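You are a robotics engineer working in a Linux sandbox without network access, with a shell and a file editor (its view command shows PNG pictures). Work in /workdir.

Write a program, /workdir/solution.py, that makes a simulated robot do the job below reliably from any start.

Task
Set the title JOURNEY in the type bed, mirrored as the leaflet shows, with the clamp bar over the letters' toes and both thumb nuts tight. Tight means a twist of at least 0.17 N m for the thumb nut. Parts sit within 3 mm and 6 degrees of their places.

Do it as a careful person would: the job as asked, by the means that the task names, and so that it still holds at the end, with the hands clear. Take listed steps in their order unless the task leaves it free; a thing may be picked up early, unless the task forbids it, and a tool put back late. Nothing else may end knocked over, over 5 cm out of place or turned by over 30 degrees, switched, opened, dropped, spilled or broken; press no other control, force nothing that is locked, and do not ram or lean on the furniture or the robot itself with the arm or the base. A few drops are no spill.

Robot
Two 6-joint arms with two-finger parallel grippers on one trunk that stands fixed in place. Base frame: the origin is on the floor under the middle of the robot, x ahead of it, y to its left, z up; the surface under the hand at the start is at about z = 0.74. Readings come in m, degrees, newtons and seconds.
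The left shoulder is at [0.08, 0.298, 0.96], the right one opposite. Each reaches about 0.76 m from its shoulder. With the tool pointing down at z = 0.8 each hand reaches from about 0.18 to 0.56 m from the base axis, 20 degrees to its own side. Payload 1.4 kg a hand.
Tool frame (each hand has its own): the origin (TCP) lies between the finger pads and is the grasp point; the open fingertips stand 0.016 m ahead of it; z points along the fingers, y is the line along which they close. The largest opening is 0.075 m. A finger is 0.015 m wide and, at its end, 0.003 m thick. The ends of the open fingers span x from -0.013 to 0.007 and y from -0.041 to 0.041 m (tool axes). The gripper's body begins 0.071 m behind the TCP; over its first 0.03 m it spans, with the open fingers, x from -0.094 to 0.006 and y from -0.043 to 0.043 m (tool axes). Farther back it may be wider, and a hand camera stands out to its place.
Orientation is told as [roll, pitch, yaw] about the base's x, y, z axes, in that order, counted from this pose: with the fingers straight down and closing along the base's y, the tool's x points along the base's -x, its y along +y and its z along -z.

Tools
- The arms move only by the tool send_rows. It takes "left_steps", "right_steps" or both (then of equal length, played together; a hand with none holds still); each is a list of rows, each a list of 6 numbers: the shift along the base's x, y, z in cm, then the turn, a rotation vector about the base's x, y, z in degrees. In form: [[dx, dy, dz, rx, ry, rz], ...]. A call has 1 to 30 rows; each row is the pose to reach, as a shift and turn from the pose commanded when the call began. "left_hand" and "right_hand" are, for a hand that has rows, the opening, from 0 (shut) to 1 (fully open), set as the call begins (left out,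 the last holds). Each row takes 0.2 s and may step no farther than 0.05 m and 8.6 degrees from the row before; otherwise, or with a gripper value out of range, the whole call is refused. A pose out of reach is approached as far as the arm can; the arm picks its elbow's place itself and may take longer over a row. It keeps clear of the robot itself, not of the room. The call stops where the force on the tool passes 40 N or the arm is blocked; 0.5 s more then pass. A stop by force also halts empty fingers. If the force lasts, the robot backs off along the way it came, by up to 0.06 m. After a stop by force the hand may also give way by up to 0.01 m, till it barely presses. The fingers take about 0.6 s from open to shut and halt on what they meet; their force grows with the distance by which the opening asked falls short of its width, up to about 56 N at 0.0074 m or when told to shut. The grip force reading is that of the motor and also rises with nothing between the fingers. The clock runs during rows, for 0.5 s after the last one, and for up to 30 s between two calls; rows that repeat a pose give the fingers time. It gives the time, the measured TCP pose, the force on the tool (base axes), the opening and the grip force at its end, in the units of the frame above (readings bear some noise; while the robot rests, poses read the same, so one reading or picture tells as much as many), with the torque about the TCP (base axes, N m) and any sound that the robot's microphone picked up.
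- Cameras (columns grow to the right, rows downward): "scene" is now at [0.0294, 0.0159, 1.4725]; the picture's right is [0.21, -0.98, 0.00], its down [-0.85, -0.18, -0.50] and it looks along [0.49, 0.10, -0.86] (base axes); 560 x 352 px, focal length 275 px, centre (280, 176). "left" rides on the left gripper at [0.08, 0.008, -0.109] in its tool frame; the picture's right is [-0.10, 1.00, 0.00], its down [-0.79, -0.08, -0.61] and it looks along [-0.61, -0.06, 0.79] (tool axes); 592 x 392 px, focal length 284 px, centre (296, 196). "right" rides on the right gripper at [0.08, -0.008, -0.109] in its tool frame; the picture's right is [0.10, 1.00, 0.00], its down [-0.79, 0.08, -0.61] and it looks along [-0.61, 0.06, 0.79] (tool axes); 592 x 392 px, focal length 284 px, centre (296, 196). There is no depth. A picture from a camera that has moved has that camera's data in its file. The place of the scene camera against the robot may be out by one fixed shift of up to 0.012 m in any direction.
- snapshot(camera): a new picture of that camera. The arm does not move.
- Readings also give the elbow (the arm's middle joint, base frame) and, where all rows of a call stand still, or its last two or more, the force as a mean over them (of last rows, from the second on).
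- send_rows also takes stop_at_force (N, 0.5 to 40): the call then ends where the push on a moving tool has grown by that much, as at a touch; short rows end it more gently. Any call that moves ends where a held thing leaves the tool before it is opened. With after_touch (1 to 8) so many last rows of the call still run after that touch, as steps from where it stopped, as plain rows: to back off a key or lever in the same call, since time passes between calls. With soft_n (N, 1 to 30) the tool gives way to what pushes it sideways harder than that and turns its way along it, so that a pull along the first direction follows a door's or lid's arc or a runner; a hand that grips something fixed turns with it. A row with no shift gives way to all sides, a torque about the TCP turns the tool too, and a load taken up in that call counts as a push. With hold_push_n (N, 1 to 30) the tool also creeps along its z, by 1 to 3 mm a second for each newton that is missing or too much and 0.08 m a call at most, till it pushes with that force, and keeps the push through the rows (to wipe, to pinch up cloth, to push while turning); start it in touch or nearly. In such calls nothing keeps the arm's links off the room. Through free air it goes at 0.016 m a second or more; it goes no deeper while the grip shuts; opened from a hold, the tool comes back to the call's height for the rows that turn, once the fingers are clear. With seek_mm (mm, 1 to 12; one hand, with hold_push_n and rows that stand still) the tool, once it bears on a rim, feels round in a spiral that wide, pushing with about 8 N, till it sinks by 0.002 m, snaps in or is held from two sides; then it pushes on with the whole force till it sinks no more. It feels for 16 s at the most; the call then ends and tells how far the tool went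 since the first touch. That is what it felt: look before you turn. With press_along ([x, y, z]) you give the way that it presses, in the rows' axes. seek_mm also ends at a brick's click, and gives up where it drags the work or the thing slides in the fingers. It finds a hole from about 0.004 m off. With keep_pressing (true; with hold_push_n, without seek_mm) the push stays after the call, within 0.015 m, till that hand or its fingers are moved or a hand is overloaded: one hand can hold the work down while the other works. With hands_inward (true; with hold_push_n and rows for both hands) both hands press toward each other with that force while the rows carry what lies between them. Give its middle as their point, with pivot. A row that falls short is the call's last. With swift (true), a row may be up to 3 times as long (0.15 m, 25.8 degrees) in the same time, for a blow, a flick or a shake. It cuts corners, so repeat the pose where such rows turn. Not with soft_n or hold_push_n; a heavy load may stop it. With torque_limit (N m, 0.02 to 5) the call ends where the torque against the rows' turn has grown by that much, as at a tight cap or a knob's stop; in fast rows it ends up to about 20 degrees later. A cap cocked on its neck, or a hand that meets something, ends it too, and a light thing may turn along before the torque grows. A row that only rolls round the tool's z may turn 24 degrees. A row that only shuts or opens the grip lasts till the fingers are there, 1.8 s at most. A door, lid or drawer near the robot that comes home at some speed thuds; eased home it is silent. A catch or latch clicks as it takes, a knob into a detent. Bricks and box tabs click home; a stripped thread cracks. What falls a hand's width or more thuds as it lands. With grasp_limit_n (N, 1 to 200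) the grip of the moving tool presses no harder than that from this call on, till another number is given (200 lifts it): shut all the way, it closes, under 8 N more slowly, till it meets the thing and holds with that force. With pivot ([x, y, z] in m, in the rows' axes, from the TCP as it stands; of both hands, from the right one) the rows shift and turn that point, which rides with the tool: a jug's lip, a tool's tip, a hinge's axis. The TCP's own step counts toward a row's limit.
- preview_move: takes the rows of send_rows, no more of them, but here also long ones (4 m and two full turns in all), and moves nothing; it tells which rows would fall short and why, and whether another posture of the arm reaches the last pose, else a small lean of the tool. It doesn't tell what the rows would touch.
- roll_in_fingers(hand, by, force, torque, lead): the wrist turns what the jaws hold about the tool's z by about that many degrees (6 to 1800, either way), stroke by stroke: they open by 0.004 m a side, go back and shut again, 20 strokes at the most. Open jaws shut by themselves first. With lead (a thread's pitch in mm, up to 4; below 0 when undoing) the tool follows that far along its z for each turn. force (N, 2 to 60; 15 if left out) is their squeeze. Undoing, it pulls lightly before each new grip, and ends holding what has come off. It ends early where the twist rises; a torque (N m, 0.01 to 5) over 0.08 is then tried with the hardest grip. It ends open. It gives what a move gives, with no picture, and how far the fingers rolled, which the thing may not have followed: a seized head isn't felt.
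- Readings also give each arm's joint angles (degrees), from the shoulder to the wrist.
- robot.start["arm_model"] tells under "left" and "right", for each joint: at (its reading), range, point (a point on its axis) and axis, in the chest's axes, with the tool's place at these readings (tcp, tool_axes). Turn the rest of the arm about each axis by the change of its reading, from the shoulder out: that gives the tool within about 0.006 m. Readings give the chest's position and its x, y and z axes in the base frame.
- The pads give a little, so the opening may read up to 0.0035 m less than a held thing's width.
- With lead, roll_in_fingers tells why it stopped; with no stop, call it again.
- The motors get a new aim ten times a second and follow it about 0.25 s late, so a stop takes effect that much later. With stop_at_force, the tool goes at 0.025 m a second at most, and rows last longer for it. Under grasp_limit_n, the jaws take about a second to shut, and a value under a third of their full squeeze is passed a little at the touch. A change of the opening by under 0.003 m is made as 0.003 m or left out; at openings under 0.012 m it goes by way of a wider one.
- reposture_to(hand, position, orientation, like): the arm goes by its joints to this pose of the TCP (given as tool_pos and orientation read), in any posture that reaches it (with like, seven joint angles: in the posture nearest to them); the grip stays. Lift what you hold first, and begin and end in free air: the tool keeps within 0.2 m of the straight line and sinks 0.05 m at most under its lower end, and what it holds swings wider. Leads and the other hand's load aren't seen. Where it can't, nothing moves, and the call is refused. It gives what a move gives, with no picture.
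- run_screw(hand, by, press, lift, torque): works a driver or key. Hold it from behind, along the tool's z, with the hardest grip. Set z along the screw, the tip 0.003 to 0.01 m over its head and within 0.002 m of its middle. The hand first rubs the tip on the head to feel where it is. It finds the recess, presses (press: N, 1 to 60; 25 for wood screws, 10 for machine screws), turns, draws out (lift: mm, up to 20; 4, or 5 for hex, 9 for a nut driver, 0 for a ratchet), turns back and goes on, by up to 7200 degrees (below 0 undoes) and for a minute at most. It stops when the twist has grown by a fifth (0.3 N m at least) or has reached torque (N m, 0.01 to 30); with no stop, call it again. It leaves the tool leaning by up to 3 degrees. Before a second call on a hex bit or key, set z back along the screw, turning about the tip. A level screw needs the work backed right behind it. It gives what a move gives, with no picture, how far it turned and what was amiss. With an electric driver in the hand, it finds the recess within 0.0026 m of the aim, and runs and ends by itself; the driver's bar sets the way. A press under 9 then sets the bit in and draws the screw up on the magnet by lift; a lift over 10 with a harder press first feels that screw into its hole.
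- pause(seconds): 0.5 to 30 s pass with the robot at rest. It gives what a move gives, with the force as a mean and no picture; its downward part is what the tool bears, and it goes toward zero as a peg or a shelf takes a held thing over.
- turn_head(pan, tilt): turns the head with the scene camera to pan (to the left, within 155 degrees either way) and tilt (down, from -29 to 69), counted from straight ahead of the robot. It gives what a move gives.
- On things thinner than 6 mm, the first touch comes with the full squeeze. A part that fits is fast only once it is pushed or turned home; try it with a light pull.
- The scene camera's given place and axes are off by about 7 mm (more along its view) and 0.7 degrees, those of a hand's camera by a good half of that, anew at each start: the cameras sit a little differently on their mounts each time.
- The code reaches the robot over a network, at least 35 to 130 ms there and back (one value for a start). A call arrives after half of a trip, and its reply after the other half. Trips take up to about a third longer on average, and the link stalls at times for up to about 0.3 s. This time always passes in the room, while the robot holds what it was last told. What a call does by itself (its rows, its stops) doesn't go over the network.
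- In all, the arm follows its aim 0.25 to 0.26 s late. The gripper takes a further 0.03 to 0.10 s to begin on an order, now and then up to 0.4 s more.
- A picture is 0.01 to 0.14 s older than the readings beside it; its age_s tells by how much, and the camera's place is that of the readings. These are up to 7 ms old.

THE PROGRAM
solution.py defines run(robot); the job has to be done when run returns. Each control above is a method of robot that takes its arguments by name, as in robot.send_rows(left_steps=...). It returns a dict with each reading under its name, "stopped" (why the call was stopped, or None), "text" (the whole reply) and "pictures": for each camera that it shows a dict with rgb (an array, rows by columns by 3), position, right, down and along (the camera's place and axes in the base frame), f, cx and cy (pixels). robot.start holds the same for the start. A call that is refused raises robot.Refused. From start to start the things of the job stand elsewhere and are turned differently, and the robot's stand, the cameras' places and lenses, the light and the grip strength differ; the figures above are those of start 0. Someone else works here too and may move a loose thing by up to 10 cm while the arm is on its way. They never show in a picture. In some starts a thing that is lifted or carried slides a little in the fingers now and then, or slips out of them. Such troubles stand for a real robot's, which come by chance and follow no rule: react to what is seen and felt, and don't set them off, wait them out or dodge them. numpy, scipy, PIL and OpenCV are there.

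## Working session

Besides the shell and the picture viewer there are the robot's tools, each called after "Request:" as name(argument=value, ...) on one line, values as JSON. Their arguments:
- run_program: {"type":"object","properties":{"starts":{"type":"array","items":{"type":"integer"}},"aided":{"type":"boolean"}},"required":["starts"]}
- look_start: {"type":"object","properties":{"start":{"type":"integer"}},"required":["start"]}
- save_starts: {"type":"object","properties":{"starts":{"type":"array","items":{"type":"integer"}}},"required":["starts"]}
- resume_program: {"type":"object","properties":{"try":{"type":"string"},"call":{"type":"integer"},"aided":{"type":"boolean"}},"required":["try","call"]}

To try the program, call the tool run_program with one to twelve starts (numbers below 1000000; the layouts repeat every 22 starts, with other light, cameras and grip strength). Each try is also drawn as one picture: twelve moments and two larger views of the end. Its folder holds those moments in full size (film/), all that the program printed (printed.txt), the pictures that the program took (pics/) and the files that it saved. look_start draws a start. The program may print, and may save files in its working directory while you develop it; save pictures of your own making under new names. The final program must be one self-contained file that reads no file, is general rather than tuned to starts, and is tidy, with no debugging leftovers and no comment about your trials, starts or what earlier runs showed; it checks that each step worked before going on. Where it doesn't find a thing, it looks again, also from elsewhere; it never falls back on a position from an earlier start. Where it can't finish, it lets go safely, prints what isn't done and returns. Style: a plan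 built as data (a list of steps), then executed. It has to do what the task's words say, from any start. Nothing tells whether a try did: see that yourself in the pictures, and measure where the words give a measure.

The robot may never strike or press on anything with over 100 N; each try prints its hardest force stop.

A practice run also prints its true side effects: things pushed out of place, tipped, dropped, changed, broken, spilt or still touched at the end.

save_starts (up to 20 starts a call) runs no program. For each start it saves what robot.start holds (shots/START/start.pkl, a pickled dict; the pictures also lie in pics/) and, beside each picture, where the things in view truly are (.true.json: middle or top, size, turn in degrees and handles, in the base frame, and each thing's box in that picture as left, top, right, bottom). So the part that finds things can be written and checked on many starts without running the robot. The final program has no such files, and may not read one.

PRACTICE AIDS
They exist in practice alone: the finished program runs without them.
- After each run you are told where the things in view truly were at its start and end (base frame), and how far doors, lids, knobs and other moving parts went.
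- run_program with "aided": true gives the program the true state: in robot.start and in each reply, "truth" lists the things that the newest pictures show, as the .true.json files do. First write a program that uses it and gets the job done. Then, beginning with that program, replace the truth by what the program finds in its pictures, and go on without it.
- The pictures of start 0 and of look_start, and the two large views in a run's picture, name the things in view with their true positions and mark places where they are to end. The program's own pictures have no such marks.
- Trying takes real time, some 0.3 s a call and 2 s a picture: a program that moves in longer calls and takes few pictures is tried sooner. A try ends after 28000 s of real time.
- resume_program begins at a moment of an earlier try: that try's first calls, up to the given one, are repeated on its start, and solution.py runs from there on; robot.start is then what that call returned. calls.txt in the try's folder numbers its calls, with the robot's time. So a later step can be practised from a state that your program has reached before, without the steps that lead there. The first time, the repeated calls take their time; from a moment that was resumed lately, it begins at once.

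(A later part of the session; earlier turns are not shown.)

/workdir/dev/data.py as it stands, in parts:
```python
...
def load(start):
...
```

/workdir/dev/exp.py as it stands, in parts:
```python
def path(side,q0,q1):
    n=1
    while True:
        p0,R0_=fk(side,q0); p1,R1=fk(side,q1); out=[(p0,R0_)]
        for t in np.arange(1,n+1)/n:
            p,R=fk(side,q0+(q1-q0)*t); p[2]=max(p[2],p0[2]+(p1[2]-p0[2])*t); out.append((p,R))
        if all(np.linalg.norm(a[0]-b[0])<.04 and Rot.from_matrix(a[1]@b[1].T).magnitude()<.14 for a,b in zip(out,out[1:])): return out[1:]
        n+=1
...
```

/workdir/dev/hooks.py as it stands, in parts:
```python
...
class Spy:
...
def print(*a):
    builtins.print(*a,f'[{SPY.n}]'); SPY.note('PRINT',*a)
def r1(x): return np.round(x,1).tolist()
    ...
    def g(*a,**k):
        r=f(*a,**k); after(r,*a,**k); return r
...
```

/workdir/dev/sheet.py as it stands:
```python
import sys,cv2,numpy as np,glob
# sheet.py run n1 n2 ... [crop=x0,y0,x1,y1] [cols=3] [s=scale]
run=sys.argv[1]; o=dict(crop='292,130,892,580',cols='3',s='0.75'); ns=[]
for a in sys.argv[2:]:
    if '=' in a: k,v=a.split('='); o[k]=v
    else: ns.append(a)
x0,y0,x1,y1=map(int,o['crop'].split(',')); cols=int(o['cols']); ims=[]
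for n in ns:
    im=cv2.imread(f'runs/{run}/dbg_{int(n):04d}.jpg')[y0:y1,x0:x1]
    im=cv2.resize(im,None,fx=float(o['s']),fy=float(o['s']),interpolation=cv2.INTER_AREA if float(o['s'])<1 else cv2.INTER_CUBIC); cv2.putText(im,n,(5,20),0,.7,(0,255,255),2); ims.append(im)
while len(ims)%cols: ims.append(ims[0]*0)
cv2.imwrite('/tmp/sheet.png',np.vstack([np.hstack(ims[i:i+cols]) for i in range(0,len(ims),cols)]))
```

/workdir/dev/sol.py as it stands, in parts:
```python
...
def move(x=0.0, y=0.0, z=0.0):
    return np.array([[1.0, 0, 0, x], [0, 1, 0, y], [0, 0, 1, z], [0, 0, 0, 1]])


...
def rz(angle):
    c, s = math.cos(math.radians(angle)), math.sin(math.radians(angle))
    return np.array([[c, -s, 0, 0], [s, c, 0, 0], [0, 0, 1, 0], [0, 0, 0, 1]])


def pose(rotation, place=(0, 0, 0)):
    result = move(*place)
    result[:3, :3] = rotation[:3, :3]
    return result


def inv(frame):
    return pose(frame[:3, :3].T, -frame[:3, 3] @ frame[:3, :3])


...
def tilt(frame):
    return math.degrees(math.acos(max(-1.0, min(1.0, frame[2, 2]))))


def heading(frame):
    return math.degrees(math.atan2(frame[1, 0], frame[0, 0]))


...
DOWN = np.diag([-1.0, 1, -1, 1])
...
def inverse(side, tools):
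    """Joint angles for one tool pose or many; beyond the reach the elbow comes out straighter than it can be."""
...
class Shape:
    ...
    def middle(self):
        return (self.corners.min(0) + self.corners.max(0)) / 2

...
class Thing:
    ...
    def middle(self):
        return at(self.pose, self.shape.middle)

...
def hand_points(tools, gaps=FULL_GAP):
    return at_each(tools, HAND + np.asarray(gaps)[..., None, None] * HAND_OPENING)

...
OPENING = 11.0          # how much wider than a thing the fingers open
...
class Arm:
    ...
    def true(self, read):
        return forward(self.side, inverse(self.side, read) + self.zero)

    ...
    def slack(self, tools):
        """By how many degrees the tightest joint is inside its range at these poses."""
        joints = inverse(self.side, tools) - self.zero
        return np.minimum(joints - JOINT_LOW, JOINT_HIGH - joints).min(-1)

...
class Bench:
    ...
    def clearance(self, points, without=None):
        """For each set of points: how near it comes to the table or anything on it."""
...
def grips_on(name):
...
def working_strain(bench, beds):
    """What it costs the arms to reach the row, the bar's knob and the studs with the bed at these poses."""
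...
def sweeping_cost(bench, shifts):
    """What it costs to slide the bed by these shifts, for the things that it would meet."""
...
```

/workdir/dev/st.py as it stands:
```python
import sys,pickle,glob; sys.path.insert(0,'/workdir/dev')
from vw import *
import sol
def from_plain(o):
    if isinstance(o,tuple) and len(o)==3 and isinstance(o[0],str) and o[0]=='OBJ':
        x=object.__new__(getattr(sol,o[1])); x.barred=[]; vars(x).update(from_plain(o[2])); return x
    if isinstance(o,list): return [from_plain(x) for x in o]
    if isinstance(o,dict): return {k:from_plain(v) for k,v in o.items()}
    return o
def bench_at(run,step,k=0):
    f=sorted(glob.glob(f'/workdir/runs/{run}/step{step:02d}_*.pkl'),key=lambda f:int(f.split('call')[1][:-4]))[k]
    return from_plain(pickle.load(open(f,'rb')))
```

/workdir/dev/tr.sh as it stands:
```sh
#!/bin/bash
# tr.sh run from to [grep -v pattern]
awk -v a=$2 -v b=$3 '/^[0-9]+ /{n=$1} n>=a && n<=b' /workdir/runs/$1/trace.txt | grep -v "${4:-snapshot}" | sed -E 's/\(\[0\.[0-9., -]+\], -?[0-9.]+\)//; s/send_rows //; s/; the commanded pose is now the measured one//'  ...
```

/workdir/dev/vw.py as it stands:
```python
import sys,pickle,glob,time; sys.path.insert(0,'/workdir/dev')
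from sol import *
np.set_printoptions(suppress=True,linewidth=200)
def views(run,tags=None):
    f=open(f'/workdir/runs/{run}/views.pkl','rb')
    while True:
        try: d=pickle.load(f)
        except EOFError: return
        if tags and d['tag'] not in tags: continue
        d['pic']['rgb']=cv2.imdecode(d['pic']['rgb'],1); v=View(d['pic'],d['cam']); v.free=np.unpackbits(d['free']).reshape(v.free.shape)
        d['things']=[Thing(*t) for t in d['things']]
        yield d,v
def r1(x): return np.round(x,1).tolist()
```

View /workdir/runs/029_start83/film.png

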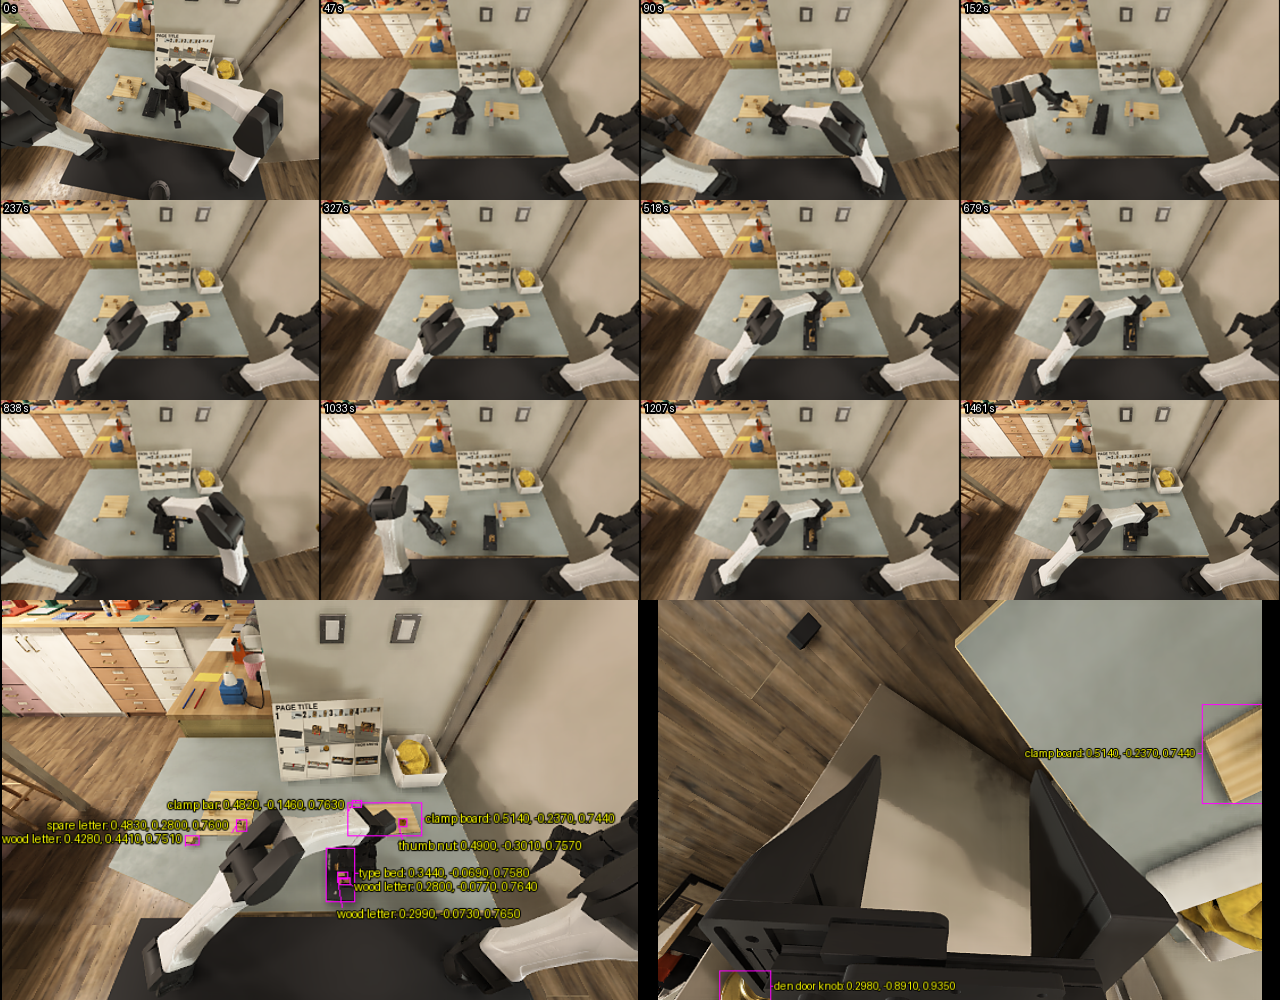

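```bash
cd /workdir && cat > /tmp/t9.py <<'E'
import sys,pickle; sys.path.insert(0,'/workdir/dev')
from st import *
b=bench_at(sys.argv[1],2)
for t in b.flat+b.loose: print(t.name,r1(t.middle),round(heading(t.pose)),round(t.score,2),round(t.evidence))
print([r1(a.zero) for a in b.arms.values()])
xs=np.arange(-210,61,30); ys=np.arange(-240,241,30)
print('     ',*[f'{y+b.bed.pose[1,3]:5.0f}' for y in ys])
for x in xs:
    sh=np.array([(x,y,0.) for y in ys])
    print(f'{x+b.bed.pose[0,3]:5.0f}',*[f'{v:5.1f}' for v in working_strain(b,np.array([move(*s)@b.bed.pose for s in sh]))],' | ',*[f'{v:3.0f}' for v in sweeping_cost(b,sh)])
E
python3 /tmp/t9.py 029_start83; python3 -c "
import json
for t in json.load(open('/workdir/shots/17/pics/000_scene.true.json'))['things']: print(t['name'],t['centre'],t['yaw'])"; W=230 dev/tr.sh 029_start83 236 279 'snapshot\|# look'
```

```text
bed [454.3, 119.8, 758.6] 176 0.0 0
letter board [560.0, 330.7, 744.0] 89 0.0 300
clamp board [517.6, -176.9, 744.0] 82 0.0 250
bar [499.4, -97.5, 756.0] 174 0.92 192
nut [482.8, -241.5, 754.6] 0 0.97 97
nut [443.6, -171.7, 749.8] 166 0.75 45
letter 22 wide [438.6, 434.9, 753.8] -17 0.75 55
letter 16 wide [655.6, 452.7, 751.2] -111 0.82 76
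O [359.0, 330.9, 755.1] -168 0.97 183
Y [541.7, 296.4, 759.8] -79 0.96 157
A [492.9, 271.7, 762.7] -97 0.89 144
J [407.9, 333.7, 751.8] -174 0.96 131
U [597.9, 331.6, 760.5] 170 0.81 113
letter 20 wide [595.0, 211.2, 751.2] 113 0.87 99
S [558.1, 390.8, 760.4] -86 0.77 93
[[0.0, -1.2, 0.6, -3.1, -1.3, 2.1], [-0.7, -0.4, 0.9, -1.9, 0.8, -5.2]]
       -120   -90   -60   -30    -0    30    60    90   120   150   180   210   240   270   300   330   360
  244  75.1  75.0  75.0  75.0  75.0  75.0  75.4  92.6 108.9 125.0 125.0 125.2 125.4 125.5 125.7 125.7 125.6  |    7   4   3   0   0   0   0   0   0   0   0   0   0   1   9  10  13
  274  50.1  50.1  50.1  50.0  50.1  50.4  67.3  84.4  84.2 100.2 100.4 100.8 101.2 101.5 101.7 101.7 101.5  |   11   7   4   3   0   0   0   0   0   0   0   0   1   7  11  14  14
  304  33.8  33.7  33.7  33.7  34.0  50.9  67.6  67.9  83.6  83.9 100.1 100.2 100.4 100.6 100.7 100.6 100.5  |   12  11   9   4   0   0   0   0   0   0   0   0   6   7  13  14  13
  334  18.0  17.8  17.8  18.2  35.4  51.3  51.5  67.7  68.6  84.1 100.0 100.0 100.0 100.1 100.1 100.1 100.1  |   22  12  12  10   0   0   0   0   0   0   0   5   6   9  13  14  13
  364   0.7   1.2   2.2  50.1  50.2  51.1  66.7  66.9  83.6 100.0 100.0 100.0 100.0 100.0 100.0 100.0 100.0  |   21  13  12  12   6   0   0   0   0   0   0   6   7  10  14  14  14
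  394  26.3  33.7  33.7  33.9  50.1  50.0  50.1  51.1  83.5  83.8 100.0 100.0 100.0 100.0 100.0 100.0 100.0  |   22  13  13  11   6   0   0   0   0   0   0   6   7  11  15  15  15
  424  58.8  35.4  50.3  50.2  50.1  50.1  50.4  67.6  83.7 100.0 100.0 100.0 100.0 100.0 100.0 100.0 100.0  |   22  14  14  10   5   0   0   0   0   0   0   6   8  13  16  15  17
  454  76.6  75.3  51.1  50.3  50.3  50.3  67.3  84.2  83.9 100.0 100.0 100.0 100.0 100.0 100.0 100.0 100.0  |   21  14  14   9   4   0   0   0   0   0   0   6   8  14  16  15  18
  484 100.2  75.8  75.3  51.3  50.5  67.4  84.5  84.5 100.1 100.1 100.0 100.0 100.0 100.0 100.0 100.0 100.0  |   20  14  14   8   3   0   0   0   0   0   3  10  12  17  20  20  21
  514 100.9 100.2  75.6  75.5  92.3  84.2  84.4 100.3 100.2 100.1 100.1 100.1 100.1 100.1 100.1 100.1 100.1  |   19  14  14   6   1   0   0   0   0   0   3  10  12  15  18  18  20
type bed [0.443, 0.127, 0.758] 176.0
wood letter [0.399, 0.341, 0.752] -174.0
wood letter [0.349, 0.338, 0.752] -167.0
wood letter [0.588, 0.341, 0.76] 170.0
wood letter [0.586, 0.22, 0.75] 57.0
wood letter [0.428, 0.441, 0.751] 160.0
wood letter [0.64, 0.461, 0.749] -59.0
wood letter [0.531, 0.305, 0.76] -79.0
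clamp bar [0.492, -0.087, 0.763] 176.0
thumb nut [0.435, -0.16, 0.751] -160.0
thumb nut [0.476, -0.229, 0.757] 62.0
clamp board [0.51, -0.164, 0.744] -97.0
spare letter [0.547, 0.4, 0.76] -87.0
spare letter [0.483, 0.28, 0.76] -96.0
letter board [0.55, 0.34, 0.744] -90.0
236 6r[-0.0, 0.0, -1.4, 0.0, 0.0, 0.0] [0.3448, -0.0745, 0.7934] [0.0, -0.3, 0.2] 0.0252 
   # held [0.2, 0.2, 0.0, 2.0, 12.3, 24.6] lag [0.1, 0.2, 0.1, 0.4, 1.1, -3.8]
237 4r[-0.0, 0.0, -0.96, 0.0, 0.0, 0.0] [0.3449, -0.0749, 0.7837] [-0.5, 0.5, 0.3] 0.0252 
   # held [0.2, 0.2, 0.1, 1.7, 12.8, 14.9] lag [0.1, 0.2, -0.0, 0.3, 1.5, -3.7]
238 1r[-0.03, -0.15, 0.32, -0.1, -0.19, 0.01] [0.3449, -0.0752, 0.7835] [1.1, -0.1, 0.1] 0.0252 
239 12r[-0.65, -0.86, -1.1, 0.0, 0.0, 0.0] [0.34, -0.0782, 0.7841] [0.9, -0.2, 5.1] 0.0252 
   # held [-1.0, 0.4, 0.1, 6.5, 15.9, 15.0] lag [-1.3, 0.3, 0.1, -1.6, -5.3, -11.9]
240 1r[0.16, 0.53, 1.29, 1.26, -0.33, -0.09] [0.341, -0.0772, 0.7844] [0.4, 0.5, -0.7] 0.0252 
241 3r[-0.06, -1.1, -0.0, 0.0, 0.0, 0.0] [0.3402, -0.0791, 0.7865] [0.3, 2.4, 1.7] 0.0252 
   # held [-2.6, 0.2, 0.1, 6.5, 16.0, 17.1] lag [-1.6, -0.1, 0.0, -0.8, -10.1, -1.4]
242 5r[0.12, 2.2, 0.0, 0.0, 0.0, 0.0] [0.3425, -0.0741, 0.7841] [1.2, -2.5, -0.2] 0.0252 
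   # held [0.1, 1.4, 0.2, 3.7, 12.1, 15.4] lag [1.2, 0.9, -0.1, -1.9, 6.9, 1.0]
243 3r[-0.06, -1.1, -0.0, 0.0, 0.0, 0.0] [0.3407, -0.0774, 0.787] [-0.1, 1.4, 1.1] 0.0252 
   # held [-0.8, 0.6, 0.1, 5.8, 15.1, 18.0] lag [0.2, 0.2, -0.1, -0.7, -0.8, -1.9]
   # caught True
244 4r[-0.83, -0.55, -0.4, 0.0, 0.0, 0.0] [0.3396, -0.0786, 0.786] [1.0, 1.3, 1.1] 0.0252 
   # held [-1.6, 1.6, 0.3, 6.4, 16.0, 17.0] lag [-0.6, 1.3, -0.1, -7.9, -5.1, -4.9]
245 1r[0.79, 0.51, 0.29, 0.56, -1.27, 0.12] [0.3408, -0.0776, 0.786] [-1.1, 0.1, 0.5] 0.0252 
246 3r[0.0, 0.0, 0.0, 0.0, 0.0, 0.0] left_hand=0.483 [0.3408, -0.0776, 0.7859] [0.0, 0.7, 0.2] 0.0364 
247 5r[-0.78, -0.0, 4.6, 0.19, -0.28, 0.03] [0.3321, -0.0768, 0.8279] [-1.4, 0.6, -0.2] 0.0364 
   # bed True 0.79 [354.9, -77.6, 746.2] 176.55 0.04  
   # part R [0.2, -1.4, 0.4, 0.0, -0.5, 2.4] 0.87
   # STEP 8 set the Y
   # plan Y [545.4, 298.9, 761.9] w 26.0 tilt 20 grip [7.2, -0.0, 30.0] [-0.3, 0.0, -0.9] drop None
249 15r[19.43, 27.72, 0.6, 6.22, -7.24, 83.95] left_hand=0.493 [0.5245, 0.1987, 0.838] [-4.7, 1.5, 0.2] 0.0364 
250 5r[1.28, 8.35, -1.87, 2.9, -1.69, 18.87] left_hand=0.493 [0.5391, 0.2815, 0.8204] [0.4, 0.4, -0.3] 0.0364 
252 6r[-0.3, 1.08, -2.29, -0.82, 0.05, 0.24] [0.5358, 0.2922, 0.7954] [-0.4, 0.5, 0.4] 0.0364 
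253 2r[0.02, 0.0, 0.15, -0.23, 0.08, 0.03] [0.5364, 0.2923, 0.7971] [-1.6, -0.7, 0.6] 0.0364 
   # reach miss [-0.1, 0.1, -0.1, 0.3, 0.0, -0.5] lag [-0.1, 0.2, 0.1, -0.2, 0.6, -1.0]
254 5r[-0.21, 0.69, -2.03, 0.06, -0.09, 0.14] [0.5331, 0.2993, 0.7774] [-4.0, -1.0, 0.5] 0.0364 
255 2r[0.08, -0.0, -0.04, 0.05, -0.13, 0.0] [0.5343, 0.2993, 0.7767] [0.6, -0.2, -0.3] 0.0364 
   # reach miss [-0.1, -0.0, -0.1, 0.0, 0.1, -0.1] lag [0.1, 0.1, 0.2, 0.6, 0.5, -1.4]
256 3r[0.0, 0.0, 0.0, 0.0, 0.0, 0.0] grasp_limit_n=25 left_hand=0.0 [0.5341, 0.2992, 0.7756] [0.3, -0.6, 0.1] 0.0252 
257 5r[-0.04, -0.06, 3.63, -0.13, -0.08, -0.19] [0.5317, 0.2991, 0.8065] [-0.1, -0.3, -0.8] 0.0252 
   # load Y 0.84 change [-0.2, 0.3, 0.1, -1.2, -0.2, -1.2] gap 25.2 z 794.6 [0.529, 0.306, 0.791]
259 15r[-6.88, -28.57, 3.37, -3.88, 1.54, -74.92] [0.4643, 0.0137, 0.8455] [-4.1, 3.2, -0.4] 0.0252 
260 7r[-6.71, -9.08, -2.66, 0.31, -1.27, -29.07] [0.4008, -0.0764, 0.821] [-0.1, 0.5, 0.5] 0.0252 
261 2r[-0.0, 0.0, -0.13, 0.0, 0.0, -0.0] [0.3999, -0.0757, 0.8188] [0.0, 1.1, 0.0] 0.0252 
262 2r[-0.09, -0.11, -0.09, 0.11, 0.1, -0.3] [0.3987, -0.077, 0.818] [-0.1, -0.3, 0.5] 0.0252 
   # reach miss [-0.3, -0.2, 0.2, 0.0, 0.3, 0.6] lag [0.4, 0.3, -0.5, -0.9, -1.4, -1.4]
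   # load Y 0.88 change [-0.1, 0.6, 0.2, 0.6, 0.1, -0.7] gap 25.2 z 809.3 [0.4, -0.08, 0.801]
   # bed True 0.7 [355.2, -78.4, 746.4] 176.82 0.05  ('load in bed', [0.0, -0.4, -0.2, -56.3, 10.1, 51.4])
264 3r[0.09, -0.09, -1.1, 0.01, -0.44, 0.18] [0.399, -0.0787, 0.8086] [-0.1, 1.7, 0.1] 0.0252 
   # reach miss [-0.0, 0.4, -0.2, -0.6, -0.8, 1.6] lag [0.4, -0.1, -0.3, -0.3, -0.7, -3.0]
   # load Y 0.88 change [-0.1, 0.0, 0.0, 0.2, 0.0, -0.3] gap 25.2 z 800.2 [0.4, -0.082, 0.792]
   # bed True 0.53 [357.3, -78.1, 744.8] 176.78 0.08  ('load in bed', [-0.1, -0.5, -0.2, -54.3, 12.3, 43.8])
266 2r[0.21, 0.07, -0.24, -0.09, -0.32, 0.1] [0.4003, -0.0788, 0.8063] [0.1, -0.3, -0.4] 0.0252 
267 2r[0.12, 0.08, -0.08, -0.31, 0.06, 0.08] [0.4014, -0.0787, 0.8053] [0.3, -0.6, 1.1] 0.0252 
   # reach miss [0.2, -0.2, -0.1, -0.6, -1.1, 0.1] lag [-0.1, 0.3, -0.2, 0.5, 0.9, -2.9]
   # load Y 0.87 change [-0.1, -0.1, -0.1, -0.0, -0.0, 0.1] gap 25.2 z 797.0 [0.402, -0.082, 0.789]
   # bed True 0.56 [365.4, -77.5, 741.0] 177.25 0.04  ('load in bed', [-0.3, 0.3, -0.4, -49.0, 13.5, 44.5])
269 3r[0.85, 0.21, -0.4, -0.26, 0.38, 0.46] [0.4096, -0.0748, 0.7995] [-1.0, 0.3, 0.8] 0.0252 
270 2r[0.02, -0.13, 0.12, -0.01, -0.03, 0.25] [0.4115, -0.0767, 0.8011] [-3.4, 4.0, -0.1] 0.0252 
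   # reach miss [-0.1, 0.1, 0.2, 1.7, -0.1, -0.1] lag [-0.1, 0.2, -0.1, -0.9, -0.4, -1.5]
   # load Y 0.87 change [-0.1, 0.1, -0.0, 0.0, 0.0, -0.0] gap 25.2 z 792.9 [0.412, -0.081, 0.785]
   # bed True 0.61 [358.4, -76.6, 744.7] 177.01 0.09  ('load in bed', [-0.0, -0.2, 0.5, -66.2, 11.4, 36.5])
272 3r[-0.85, 0.08, 0.4, -0.02, -0.24, -0.51] [0.4012, -0.0748, 0.7997] [0.2, -1.5, -0.9] 0.0252 
273 2r[0.18, -0.11, 0.54, -0.14, -0.43, 0.05] [0.4026, -0.076, 0.8041] [-0.4, 0.9, -0.5] 0.0252 
   # reach miss [0.0, 0.3, -0.0, -0.3, -0.1, -1.0] lag [-0.3, -0.6, -0.1, 1.2, -1.4, 4.9]
   # load Y 0.87 change [-0.0, -0.0, -0.0, 0.0, -0.0, -0.0] gap 25.2 z 795.7 [0.404, -0.079, 0.787]
   # bed True 0.54 [360.7, -78.6, 744.4] 177.26 0.06  ('load in bed', [-0.0, -0.2, -0.2, -54.5, 9.6, 39.9])
275 2r[0.2, -0.12, 0.04, -0.03, -0.14, 0.14] [0.4051, -0.0777, 0.8082] [0.5, 1.0, -0.1] 0.0252 
276 2r[0.02, 0.0, -0.25, 0.07, 0.21, 0.09] [0.4054, -0.0785, 0.8078] [0.2, -0.2, -0.1] 0.0252 
277 2r[-0.0, 0.06, -0.22, 0.15, 0.34, 0.05] [0.4058, -0.0785, 0.8067] [0.0, 0.5, 0.1] 0.0252 
   # reach miss [-0.3, -0.1, -0.0, 0.4, -0.8, 2.2] lag [0.2, 0.1, -0.0, 0.2, 0.5, -2.1]
   # load Y 0.87 change [-0.1, 0.1, -0.0, 0.0, 0.0, -0.0] gap 25.2 z 798.5 [0.406, -0.082, 0.79]
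   # bed True 0.63 [357.0, -77.7, 745.8] 176.89 0.16  ('load in bed', [0.2, -0.2, 0.4, -61.8, 12.4, 41.0])
   # PRINT Trying to set the Y: the Y couldn't be lined up with the bed.
279 pause seconds=0.5 [0.22, -0.5296, 0.9499] [0.1, -0.1, 0.4] 0.0749 
```

```bash
cd /workdir && python3 dev/sheet.py 029_start83 263 265 268 271 cols=2 s=0.75
```

```text
(no output)
```

View /tmp/sheet.png

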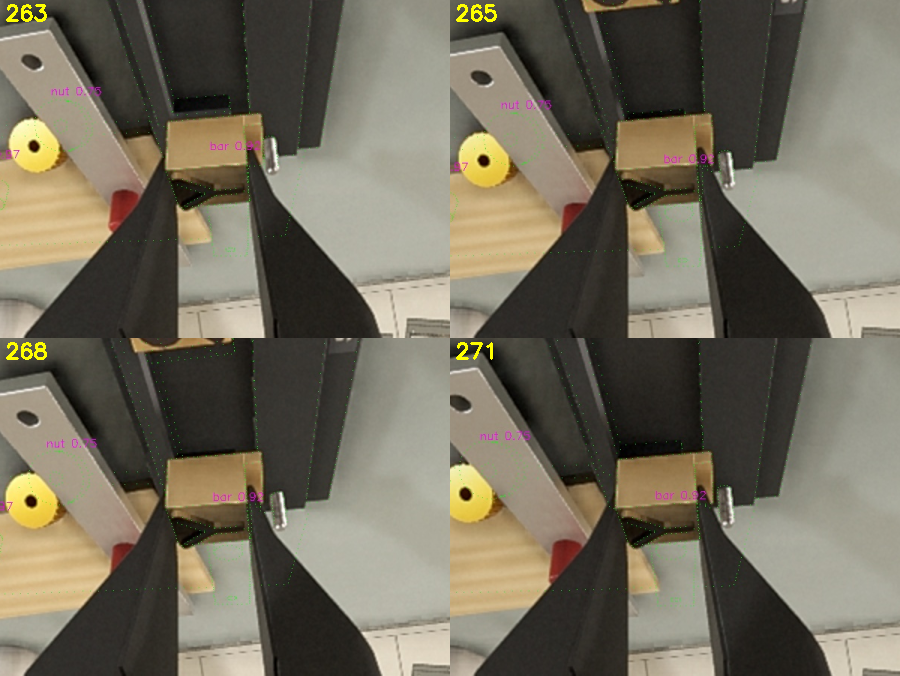

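```bash
cd /workdir && cat runs/029_start75/printed.txt | head -4; cat > /tmp/t10.py <<'E'
import sys,pickle; sys.path.insert(0,'/workdir/dev')
from st import *
b=bench_at('029_start75',99)
t=[t for t in b.loose if t.middle[0]>680][0]; print(t.name,r1(t.middle),heading(t.pose),tilt(t.pose),t.score)
arm=b.arms['left']; g=grips_on(t.name)
for d in (0,-15,15,-30,30,45):
    m=move(*t.middle); f=m@rz(d)@inv(m)@t.pose
    tools=f@g.tool; sl=np.minimum(arm.slack(tools),arm.slack(move(z=45)@tools)); ok=sl>0
    cl=b.clearance(hand_points(tools,g.width+OPENING),t)
    print(d,'slack ok',ok.sum(),'tilts',sorted(set(np.round(np.degrees(np.arccos(-tools[ok,2,2])),-1))),'clear',(ok&(cl>1)).sum(),sorted(set(np.round(np.degrees(np.arccos(-tools[ok&(cl>1),2,2])),-1))), r1(sl[ok&(cl>1)].max() if (ok&(cl>1)).any() else 0))
arm.zero*=0
for z in (786,806,831):
  print(z,[ (r,r1(arm.slack(move(60+r,300,z)@DOWN)),r1(inverse('left',move(60+r,300,z)@DOWN)[[2,3]])) for r in range(420,540,20)])
E
python3 /tmp/t10.py; python3 - <<'E'
import json
for s in range(22):
    T=json.load(open(f'/workdir/shots/{s}/pics/000_scene.true.json'))['things']
    print(s,[(t['name'][:7],[round(1000*c) for c in t['centre'][:2]],t['yaw']) for t in T if t['name'] in('type bed','clamp board','letter board')])
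E
```

```text
Trying to set the R: neither hand can get at the R. [270]
Trying to set the R: neither hand can get at the R. [282]
Trying to set the R: neither hand can get at the R. [294]
Trying to set the R: neither hand can get at the R. [306]
R [696.7, 130.1, 748.4] -126.29555818329135 0.47629868281038057 0.55
0 slack ok 156 tilts [np.float64(50.0), np.float64(60.0), np.float64(70.0), np.float64(80.0), np.float64(90.0), np.float64(100.0)] clear 0 [] 0
-15 slack ok 181 tilts [np.float64(50.0), np.float64(60.0), np.float64(70.0), np.float64(80.0), np.float64(90.0), np.float64(100.0)] clear 0 [] 0
15 slack ok 152 tilts [np.float64(40.0), np.float64(50.0), np.float64(60.0), np.float64(70.0), np.float64(80.0), np.float64(90.0), np.float64(100.0)] clear 1 [np.float64(40.0)] 1.4
-30 slack ok 187 tilts [np.float64(50.0), np.float64(60.0), np.float64(70.0), np.float64(80.0), np.float64(90.0), np.float64(100.0)] clear 2 [np.float64(50.0)] 3.0
30 slack ok 153 tilts [np.float64(40.0), np.float64(50.0), np.float64(60.0), np.float64(70.0), np.float64(80.0), np.float64(90.0), np.float64(100.0)] clear 1 [np.float64(40.0)] 1.1
45 slack ok 154 tilts [np.float64(50.0), np.float64(60.0), np.float64(70.0), np.float64(80.0), np.float64(90.0), np.float64(100.0)] clear 0 [] 0
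786 [(420, 31.6, [73.0, 54.4]), (440, 27.0, [63.3, 59.0]), (460, 21.3, [51.5, 64.7]), (480, 5.8, [33.8, 73.5]), (500, -14.2, [13.8, 83.5]), (520, -14.2, [13.8, 83.2])]
806 [(420, 28.3, [71.4, 57.7]), (440, 23.7, [61.6, 62.3]), (460, 17.8, [49.3, 68.2]), (480, 1.6, [29.6, 77.9]), (500, -14.2, [13.8, 85.6]), (520, -14.2, [13.8, 85.3])]
831 [(420, 23.9, [68.9, 62.1]), (440, 19.3, [58.6, 66.7]), (460, 13.0, [45.5, 73.0]), (480, -12.0, [16.0, 87.6]), (500, -14.2, [13.8, 88.2]), (520, -14.2, [13.8, 87.8])]
0 [('type be', [434, 50], -65.0), ('letter ', [500, 290], -90.0), ('clamp b', [465, -232], -90.0)]
1 [('type be', [429, -84], 170.0), ('clamp b', [474, -386], -89.0), ('letter ', [492, 146], -91.0)]
2 [('type be', [441, -11], 86.0), ('clamp b', [463, -283], -86.0), ('letter ', [500, 240], -90.0)]
3 [('type be', [395, -48], -177.0), ('letter ', [500, 140], -90.0), ('clamp b', [474, -367], -74.0)]
4 [('type be', [452, 89], -79.0), ('clamp b', [469, -209], -96.0), ('letter ', [500, 340], -90.0)]
5 [('type be', [477, -13], 103.0), ('clamp b', [457, -285], -89.0), ('letter ', [500, 240], -90.0)]
6 [('type be', [396, 27], -85.0), ('clamp b', [475, -239], -92.0), ('letter ', [500, 290], -90.0)]
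7 [('type be', [540, 9], 172.0), ('clamp b', [521, -298], -77.0)]
8 [('type be', [475, -8], 22.0), ('clamp b', [458, -293], -88.0), ('letter ', [500, 240], -90.0)]
9 [('type be', [478, -69], 142.0), ('clamp b', [519, -350], -96.0), ('letter ', [550, 190], -90.0)]
10 [('type be', [484, 65], 167.0), ('letter ', [550, 290], -90.0), ('clamp b', [526, -232], -86.0)]
11 [('type be', [463, -51], 144.0), ('clamp b', [506, -305], -91.0)]
12 [('type be', [461, 32], 168.0), ('clamp b', [465, -282], -90.0), ('letter ', [500, 240], -90.0)]
13 [('type be', [418, -42], 38.0), ('clamp b', [475, -329], -59.0), ('letter ', [500, 190], -90.0)]
14 [('type be', [421, -123], 85.0), ('clamp b', [467, -402], -91.0), ('letter ', [500, 140], -90.0)]
15 [('type be', [496, -23], -171.0), ('clamp b', [475, -364], -85.0), ('letter ', [500, 190], -90.0)]
16 [('type be', [443, -60], -162.0), ('clamp b', [501, -339], -79.0), ('letter ', [550, 190], -90.0)]
17 [('type be', [443, 127], 176.0), ('clamp b', [510, -164], -97.0), ('letter ', [550, 340], -90.0)]
18 [('type be', [409, -94], 84.0), ('clamp b', [462, -380], -91.0), ('letter ', [500, 140], -90.0)]
19 [('type be', [438, -96], -154.0), ('clamp b', [455, -388], -97.0), ('letter ', [500, 140], -90.0)]
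20 [('type be', [454, -21], -2.0), ('clamp b', [473, -290], -91.0), ('letter ', [500, 240], -90.0)]
21 [('type be', [478, 30], -59.0), ('clamp b', [464, -240], -80.0), ('letter ', [500, 290], -90.0)]
```

```bash
cd /workdir && W=260 dev/tr.sh 029_start74 628 712 'snapshot\|# look\|# bed\|reach miss' | cut -c1-230
```

```text
628 15r[0.08, -0.05, -0.03, -0.47, -3.26, 104.94] [0.2802, -0.1291, 0.788] [0.5, 1.2, 0.9] 0.0336 
629 13r[-0.08, 0.23, -0.05, 0.02, -2.69, 89.95] [0.279, -0.1265, 0.7865] [0.1, 0.4, 0.2] 0.0336 
630 3r[0.0, 0.0, 0.0, 0.0, 0.0, 0.0] grasp_limit_n=25 right_hand=0.0 [0.2787, -0.1264, 0.7867] [0.5, -1.0, 0.0] 0.0238 
631 15r[0.07, -0.26, -0.13, 0.03, 3.16, -104.95] torque_limit=0.12 [0.2806, -0.1273, 0.7876] [1.4, 1.3, 0.7] 0.0227 
632 13r[-0.08, 0.07, 0.2, 0.45, 2.8, -89.95] torque_limit=0.12 [0.2785, -0.1273, 0.7886] [0.5, -0.3, 3.1] 0.0227 
633 3r[0.0, 0.0, 0.0, 0.0, 0.0, 0.0] right_hand=0.449 [0.2776, -0.1285, 0.7876] [0.1, 0.8, 0.3] 0.0336 
634 15r[0.08, -0.05, -0.03, -0.47, -3.26, 104.94] [0.2799, -0.1296, 0.7884] [0.6, 0.4, -1.0] 0.0336 
635 13r[-0.08, 0.23, -0.05, 0.02, -2.69, 89.95] [0.2786, -0.1264, 0.7862] [-0.3, 0.6, -0.7] 0.0336 
636 3r[0.0, 0.0, 0.0, 0.0, 0.0, 0.0] grasp_limit_n=25 right_hand=0.0 [0.2787, -0.1264, 0.7863] [0.9, -0.2, -1.2] 0.0238 
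637 15r[0.07, -0.26, -0.13, 0.03, 3.16, -104.95] torque_limit=0.12 [0.2781, -0.1283, 0.7869] [1.6, 1.8, 0.4] 0.0238 
638 13r[-0.08, 0.07, 0.2, 0.45, 2.8, -89.95] torque_limit=0.12 [0.2784, -0.1258, 0.7882] [-0.2, 1.0, 0.0] 0.0227 
639 3r[0.0, 0.0, 0.0, 0.0, 0.0, 0.0] right_hand=0.449 [0.2787, -0.1262, 0.7882] [0.0, 0.4, -0.1] 0.0336 
640 15r[0.08, -0.05, -0.03, -0.47, -3.26, 104.94] [0.2793, -0.1296, 0.7873] [-0.5, -1.2, -0.2] 0.0336 
641 13r[-0.08, 0.23, -0.05, 0.02, -2.69, 89.95] [0.2783, -0.1268, 0.7859] [-0.7, 0.7, 0.9] 0.0336 
642 3r[0.0, 0.0, 0.0, 0.0, 0.0, 0.0] grasp_limit_n=25 right_hand=0.0 [0.2785, -0.1259, 0.7863] [0.4, 1.4, -0.8] 0.0238 
643 15r[0.07, -0.26, -0.13, 0.03, 3.16, -104.95] torque_limit=0.12 [0.279, -0.1282, 0.7867] [-0.9, -0.1, 0.8] 0.0238 
644 13r[-0.08, 0.07, 0.2, 0.45, 2.8, -89.95] torque_limit=0.12 [0.2791, -0.1284, 0.7884] [-1.0, 0.0, 2.9] 0.0227 
645 3r[0.0, 0.0, 0.0, 0.0, 0.0, 0.0] right_hand=0.449 [0.2788, -0.1281, 0.7884] [0.1, 0.9, 0.7] 0.0336 
646 15r[0.08, -0.05, -0.03, -0.47, -3.26, 104.94] [0.2809, -0.1297, 0.7881] [0.8, -0.1, 0.3] 0.0336 
647 13r[-0.08, 0.23, -0.05, 0.02, -2.69, 89.95] [0.2777, -0.1268, 0.7849] [1.0, 0.8, -0.2] 0.0336 
648 3r[0.0, 0.0, 0.0, 0.0, 0.0, 0.0] grasp_limit_n=25 right_hand=0.0 [0.2787, -0.1264, 0.7852] [0.8, 1.2, 0.2] 0.0241 
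649 15r[0.07, -0.26, -0.13, 0.03, 3.16, -104.95] torque_limit=0.12 [0.2782, -0.1282, 0.786] [0.0, -1.4, 0.8] 0.0241 
650 13r[-0.08, 0.07, 0.2, 0.45, 2.8, -89.95] torque_limit=0.12 [0.2786, -0.1275, 0.7876] [-0.6, -0.2, -0.9] 0.0227 stopped in row 11 (right hand): the torque grew by the amount asked
651 3r[0.0, 0.0, 0.0, 0.0, 0.0, 0.0] right_hand=0.449 [0.2785, -0.1274, 0.7876] [-0.2, 0.6, -0.1] 0.0336 
652 14r[0.05, 0.05, -0.03, -0.41, -3.29, 103.91] [0.2796, -0.1275, 0.788] [-0.2, 0.0, -0.7] 0.0336 
653 3r[0.0, 0.0, 0.0, 0.0, 0.08, -2.5] [0.2794, -0.1269, 0.7879] [0.3, 0.3, 0.8] 0.0336 
   # twist 0.02 lag [-0.2, 0.1, -0.6] gap 33.6
654 3r[0.0, 0.0, 0.0, 0.0, 0.08, -2.5] [0.2795, -0.127, 0.7879] [-0.1, 0.6, -0.5] 0.0336 
   # twist 0.01 lag [-0.2, 0.1, -0.5] gap 33.6
655 3r[0.0, 0.0, 0.0, 0.0, 0.0, 0.0] grasp_limit_n=200 right_hand=0.0 [0.2795, -0.1271, 0.7879] [-0.3, 0.1, -0.3] 0.0232 
656 3r[0.0, 0.0, 0.0, 0.0, 0.08, -2.5] [0.2796, -0.1269, 0.7881] [0.3, -1.0, -0.2] 0.023 
   # twist -0.05 lag [-0.3, -0.0, -0.7] gap 23.0
657 3r[0.0, 0.0, 0.0, 0.0, 0.08, -2.5] [0.2802, -0.1263, 0.788] [-0.4, 1.1, 0.6] 0.0224 
   # twist -0.09 lag [-0.3, 0.2, -0.1] gap 22.4
658 3r[0.0, 0.0, 0.0, 0.0, 0.08, -2.5] [0.2807, -0.1265, 0.788] [1.1, 0.5, -0.3] 0.0224 
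   # twist -0.02 lag [-0.2, 0.3, -0.9] gap 22.4
659 3r[0.0, 0.0, 0.0, 0.0, 0.08, -2.5] [0.2809, -0.1267, 0.788] [0.7, -0.8, 0.5] 0.0221 
   # twist 0.06 lag [-0.2, 0.3, -1.6] gap 22.1
660 3r[0.0, 0.0, 0.0, 0.0, 0.08, -2.5] [0.2811, -0.1268, 0.788] [-0.1, -0.2, 1.4] 0.0221 
   # twist 0.16 lag [-0.1, 0.3, -1.9] gap 22.1
661 3r[0.0, 0.0, 0.0, 0.0, 0.08, -2.5] [0.2812, -0.1269, 0.7881] [0.3, 0.5, 0.7] 0.0221 
   # twist 0.15 lag [-0.1, 0.4, -2.3] gap 22.1
662 3r[0.0, 0.0, 0.0, 0.0, 0.08, -2.5] [0.2813, -0.1271, 0.7881] [-0.4, -0.8, 1.4] 0.0221 
   # twist 0.18 lag [-0.1, 0.4, -2.4] gap 22.1
663 3r[0.0, 0.0, 0.0, 0.0, 0.08, -2.5] [0.2814, -0.1272, 0.7882] [0.4, -1.7, 0.2] 0.0221 
   # twist 0.23 lag [-0.2, 0.2, -2.5] gap 22.1
664 3r[0.0, 0.0, 0.0, 0.0, 0.08, -2.5] [0.2813, -0.1274, 0.7882] [1.9, -0.8, 1.7] 0.0221 
   # twist 0.28 lag [-0.1, 0.3, -2.9] gap 22.1
665 3r[0.0, 0.0, 0.0, 0.0, 0.08, -2.5] [0.2814, -0.1275, 0.7883] [0.0, -0.1, 0.8] 0.0221 
   # twist 0.28 lag [-0.1, 0.2, -3.2] gap 22.1
666 3r[0.0, 0.0, 0.0, 0.0, 0.08, -2.5] [0.2812, -0.1275, 0.7883] [1.0, -1.5, 0.8] 0.0221 
   # twist 0.34 lag [-0.1, 0.6, -3.6] gap 22.1
667 3r[0.0, 0.0, 0.0, 0.0, 0.08, -2.5] [0.2813, -0.1276, 0.7884] [1.2, -0.8, 1.9] 0.0221 
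   # twist 0.39 lag [-0.1, 0.6, -3.8] gap 22.1
668 3r[0.0, 0.0, 0.0, 0.0, 0.08, -2.5] [0.2813, -0.1276, 0.7885] [1.3, -1.1, 0.8] 0.0221 
   # twist 0.42 lag [-0.1, 0.7, -4.1] gap 22.1
669 1r[0.22, -0.06, 0.12, 0.05, -0.66, 4.05] [0.2811, -0.1273, 0.7885] [0.8, -0.2, -1.0] 0.0221 
670 3r[0.0, 0.0, 0.0, 0.0, 0.0, 0.0] right_hand=0.441 [0.2811, -0.1274, 0.7885] [-0.1, 0.1, 0.6] 0.033 
671 5r[-0.05, 0.01, 4.53, 0.0, 0.0, 0.4] [0.281, -0.1277, 0.8315] [-0.4, -0.4, -0.4] 0.033 
   # part second nut [0.8, 0.9, -0.0, -1.1, 0.3, 3.3] 0.82
   # PRINT Trying to tighten the second nut: the second nut is stuck before it is down on the bar.
673 pause seconds=0.5 [0.281, -0.1277, 0.8315] [0.4, 0.2, -0.2] 0.033 
674 1r[0.09, 0.07, -0.04, 0.06, 0.08, 0.0] [0.2217, 0.5307, 0.9492] [-0.9, -0.1, 0.3] 0.0364 
675 pause seconds=0.5 [0.2811, -0.1277, 0.8315] [0.0, 0.6, -0.8] 0.033 
676 1r[0.03, -0.02, -0.23, -0.23, 0.28, -0.0] [0.2816, -0.128, 0.8318] [-0.3, -1.1, 0.3] 0.033 
   # STEP 3 have the bed in order
677 15r[5.2, 4.28, -0.21, -0.14, -2.47, 88.16] [0.3324, -0.0848, 0.8301] [-0.8, -1.0, -0.5] 0.033 
678 6r[1.62, 3.22, -1.21, 0.06, -0.76, 27.13] [0.3494, -0.0539, 0.8187] [-0.6, -1.1, 0.2] 0.033 
   # part J [1.3, 0.1, 1.3, 1.0, 0.2, 0.0] 0.82
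   # part O [1.6, -0.1, -0.3, 0.5, 0.0, 1.1] 0.8
   # part U [1.7, 1.1, 0.4, 0.0, -0.1, 1.2] 0.84
   # part R [2.7, -0.1, 0.9, -0.1, 0.9, -0.7] 0.77
   # part Y [2.2, -1.3, -1.1, -1.6, 0.4, -0.1] 0.82
   # part E [1.7, 0.3, -0.0, -1.7, 0.0, 0.7] 0.81
   # part N [3.2, -0.9, 0.2, -0.5, 0.7, -1.2] 0.84
   # part bar [0.4, -0.2, -0.3, -0.2, -0.2, 1.3] 0.8
   # part first nut [0.2, -0.1, -0.0, -0.1, -0.2, -0.2] 0.89
   # part second nut [-0.6, -0.5, -0.0, 0.6, -0.7, 0.9] 0.86
   # STEP 11 check the row
680 5r[-0.07, 0.08, 0.25, -0.0, 0.01, 0.0] [0.3497, -0.053, 0.8201] [0.0, -0.1, 0.6] 0.033 
   # part J [1.6, 0.8, 0.3, 0.7, 0.2, 0.9] 0.81
   # part O [2.4, -0.3, 0.8, 1.0, 0.5, 0.4] 0.8
   # part U [1.1, -1.0, 0.4, 0.2, -0.5, 2.2] 0.77
   # part R [3.0, -0.7, 0.9, 0.1, 0.6, -0.3] 0.77
   # part Y [2.9, -0.7, -0.8, -1.7, -0.0, -0.0] 0.78
   # part E [1.4, 1.5, 0.4, -1.5, -0.5, 1.3] 0.81
   # part N [4.0, 1.1, 0.0, -0.5, 0.7, -1.8] 0.86
   # part bar [0.5, 0.4, 0.1, 0.0, -0.5, 1.6] 0.77
   # part first nut [0.0, 0.5, 0.0, 0.0, 0.1, 0.0] 0.89
   # part second nut [0.0, -0.0, -0.0, 0.1, -1.2, 0.7] 0.87
   # STEP 13 check the row under the bar
682 5r[-0.03, 0.02, -0.05, -0.0, 0.0, 0.0] [0.3494, -0.0527, 0.8202] [-0.3, -1.0, -0.8] 0.033 
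   # part J [1.4, 1.6, -0.0, 0.9, 0.2, 0.8] 0.82
   # part O [2.2, 0.0, 0.3, 0.9, 0.4, 0.6] 0.8
   # part U [1.2, -0.8, 0.0, 0.2, -0.4, 2.1] 0.78
   # part R [3.1, 1.1, 0.4, 0.1, 0.8, -0.7] 0.78
   # part Y [2.8, -1.0, -0.9, -1.6, -0.1, 0.0] 0.81
   # part E [1.9, 2.0, 0.4, -1.6, -0.2, 0.5] 0.8
   # part N [4.0, 2.0, 0.4, -0.5, 0.8, -2.2] 0.88
   # part bar [0.3, 0.2, 0.1, 0.2, -0.5, 1.6] 0.76
   # part first nut [0.1, 0.5, 0.0, -0.0, 0.2, 0.1] 0.89
   # part second nut [1.1, -0.1, -0.0, 0.1, -0.8, 0.3] 0.86
   # STEP 17 tighten the second nut
684 10r[-7.12, -7.14, 1.36, -0.04, 0.08, -4.89] right_hand=0.48 [0.2784, -0.1227, 0.832] [0.3, -0.3, -0.5] 0.0361 
   # part second nut [1.3, -0.1, -0.0, 0.5, -0.0, 0.5] 0.89
686 5r[0.06, -0.16, -2.0, 0.05, 0.08, 0.21] [0.2784, -0.1233, 0.8146] [-0.3, -0.5, 0.7] 0.0361 
687 2r[0.0, 0.0, -0.58, 0.0, -0.0, -0.0] [0.2774, -0.1241, 0.8084] [-0.5, -1.0, -0.2] 0.0361 
688 5r[0.03, -0.05, -2.14, -0.18, 0.28, -0.22] [0.2778, -0.1254, 0.7868] [0.1, -0.4, 0.3] 0.0361 
689 3r[0.0, 0.0, 0.0, 0.0, 0.0, 0.0] grasp_limit_n=25 right_hand=0.0 [0.2783, -0.1247, 0.7869] [0.2, -0.3, 0.4] 0.0241 
690 15r[0.04, -0.2, 0.0, -0.08, 2.79, -104.73] torque_limit=0.12 [0.2932, -0.1166, 0.7875] [2.3, 0.6, 0.5] 0.0 stopped in row 11 (right hand): the held thing left the tool
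   # PRINT Trying to tighten the second nut: the right arm was held up (stopped in row 11 (right hand): the held thing left the tool).
691 pause seconds=0.5 [0.295, -0.1158, 0.7875] [-0.3, 0.8, -0.4] 0.0 
692 1r[0.05, 0.01, -0.01, 0.0, 0.0, 0.0] [0.2214, 0.5308, 0.9495] [-0.9, -0.5, -0.5] 0.0364 
693 pause seconds=0.5 [0.295, -0.1158, 0.7875] [0.1, 0.1, -0.8] 0.0 
694 1r[0.18, 0.08, 0.0, 0.23, -0.49, -0.02] [0.2951, -0.1164, 0.7871] [-0.1, 0.1, -1.1] 0.0 
695 3r[0.0, 0.0, 0.0, 0.0, 0.0, 0.0] right_hand=0.147 [0.2949, -0.1164, 0.7872] [0.1, 0.7, 0.0] 0.0109 
696 5r[-0.31, -0.24, 4.49, 0.0, 0.0, 0.0] [0.2908, -0.1195, 0.8303] [0.5, -0.8, 0.5] 0.0109 
   # STEP 3 have the bed in order
697 15r[5.64, 6.53, -1.36, -4.38, -0.43, 73.68] [0.3479, -0.0534, 0.8205] [1.2, 0.8, -0.4] 0.0109 
   # part J [1.8, 1.9, 0.8, 1.2, 0.4, 0.4] 0.82
   # part O [1.6, -0.8, 0.5, 0.8, 0.0, 1.4] 0.78
   # part U [2.1, -0.2, 0.6, 0.4, 0.1, 0.7] 0.79
   # part R [1.5, 3.8, 0.5, 0.2, 0.2, 0.5] 0.78
   # part Y [2.6, -0.8, -0.4, -1.4, -0.0, -0.1] 0.82
   # part E [1.1, 2.1, 0.9, -1.4, -0.3, 0.7] 0.78
   # part N [3.8, 1.3, 0.5, -0.3, 0.8, -2.0] 0.86
   # part bar [0.2, 0.6, 0.2, 0.1, -0.4, 1.3] 0.77
   # part first nut [0.1, 0.5, -0.0, 0.1, 0.3, -0.1] 0.89
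   # part second nut [0.2, 0.1, -0.0, 0.2, -1.0, 0.3] 0.85
   # STEP 11 check the row
699 5r[-0.03, 0.12, 0.09, -0.0, 0.01, 0.0] [0.3482, -0.0532, 0.8215] [-0.8, -0.6, -0.1] 0.0109 
   # part J [1.4, 1.6, 0.5, 0.8, 0.2, 0.9] 0.79
   # part O [1.8, 0.1, 0.2, 0.8, 0.3, 0.9] 0.77
   # part U [2.1, 0.7, 1.1, 0.4, 0.1, 0.8] 0.8
   # part R [2.7, -0.6, 1.5, 0.3, 0.8, -0.7] 0.8
   # part Y [2.5, -0.7, -0.6, -1.5, -0.1, 0.1] 0.78
   # part E [-1.1, 2.4, 1.3, -1.6, -0.2, 0.1] 0.78
   # part N [4.4, 1.5, 0.4, -0.4, 0.9, -2.3] 0.87
   # part bar [0.7, 0.4, 0.2, 0.1, -0.2, 1.1] 0.75
   # part first nut [0.2, 0.4, 0.0, 0.1, 0.3, 0.0] 0.88
   # part second nut [0.1, 0.3, -0.0, 0.1, -1.1, 0.5] 0.85
   # STEP 13 check the row under the bar
701 5r[0.0, -0.02, -0.01, 0.0, -0.0, -0.0] [0.3483, -0.053, 0.8206] [-0.1, -1.3, 0.8] 0.0109 
   # part J [1.0, 0.9, 0.3, 1.0, 0.2, 0.8] 0.83
   # part O [1.6, -0.1, 0.3, 1.0, 0.2, 1.0] 0.77
   # part U [1.6, 0.7, 0.8, 0.5, -0.3, 1.6] 0.78
   # part R [3.7, -0.6, 1.1, 0.4, 0.9, -1.1] 0.79
   # part Y [2.7, -1.2, -1.4, -1.3, -0.2, -0.0] 0.81
   # part E [-0.1, 2.7, 1.1, -1.3, -0.3, 0.4] 0.77
   # part N [3.8, -0.5, 0.5, -0.1, 0.5, -1.5] 0.86
   # part bar [0.7, 0.5, 0.2, 0.2, -0.2, 0.9] 0.77
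   # part first nut [0.2, 0.7, -0.0, 0.0, 0.2, 0.0] 0.88
   # part second nut [-0.4, 0.6, 0.0, -0.1, -1.2, -0.0] 0.84
   # STEP 17 tighten the second nut
703 10r[-7.11, -7.12, 1.37, -0.08, 0.06, -4.91] right_hand=0.48 [0.2765, -0.1239, 0.8325] [0.8, 0.4, -1.0] 0.0361 
   # part second nut [0.9, 1.1, 0.0, 0.1, -0.2, 0.9] 0.93
705 5r[0.05, -0.1, -2.03, 0.09, 0.12, 0.22] [0.278, -0.1233, 0.8139] [0.2, -0.4, 1.0] 0.0361 
706 2r[0.0, 0.0, -0.55, 0.0, -0.0, -0.0] [0.2778, -0.1236, 0.8085] [-0.1, 0.9, 0.5] 0.0361 
707 5r[-0.03, -0.06, -2.12, -0.04, 0.25, -0.02] [0.277, -0.124, 0.7876] [0.0, 0.2, 0.7] 0.0361 
708 3r[0.0, 0.0, 0.0, 0.0, 0.0, 0.0] grasp_limit_n=25 right_hand=0.0 [0.2778, -0.1243, 0.7866] [-1.6, 0.1, 0.0] 0.0241 
709 15r[0.1, -0.19, -0.02, -0.19, 2.93, -104.92] torque_limit=0.12 [0.2856, -0.1112, 0.7877] [1.6, 1.8, -0.1] 0.0137 stopped in row 8 (right hand): the torque grew by the amount asked
710 3r[0.0, 0.0, 0.0, 0.0, 0.0, 0.0] right_hand=0.329 [0.2826, -0.1134, 0.7877] [-1.0, -0.3, 0.0] 0.0249 
711 6r[-0.73, -1.51, -0.02, -2.41, 3.4, -33.26] [0.2771, -0.1294, 0.7874] [0.6, 0.5, 0.0] 0.0252 
712 2r[0.08, 0.22, 0.01, 0.06, -0.62, -0.11] [0.276, -0.1285, 0.7872] [0.5, 0.3, 0.5] 0.0252 
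```

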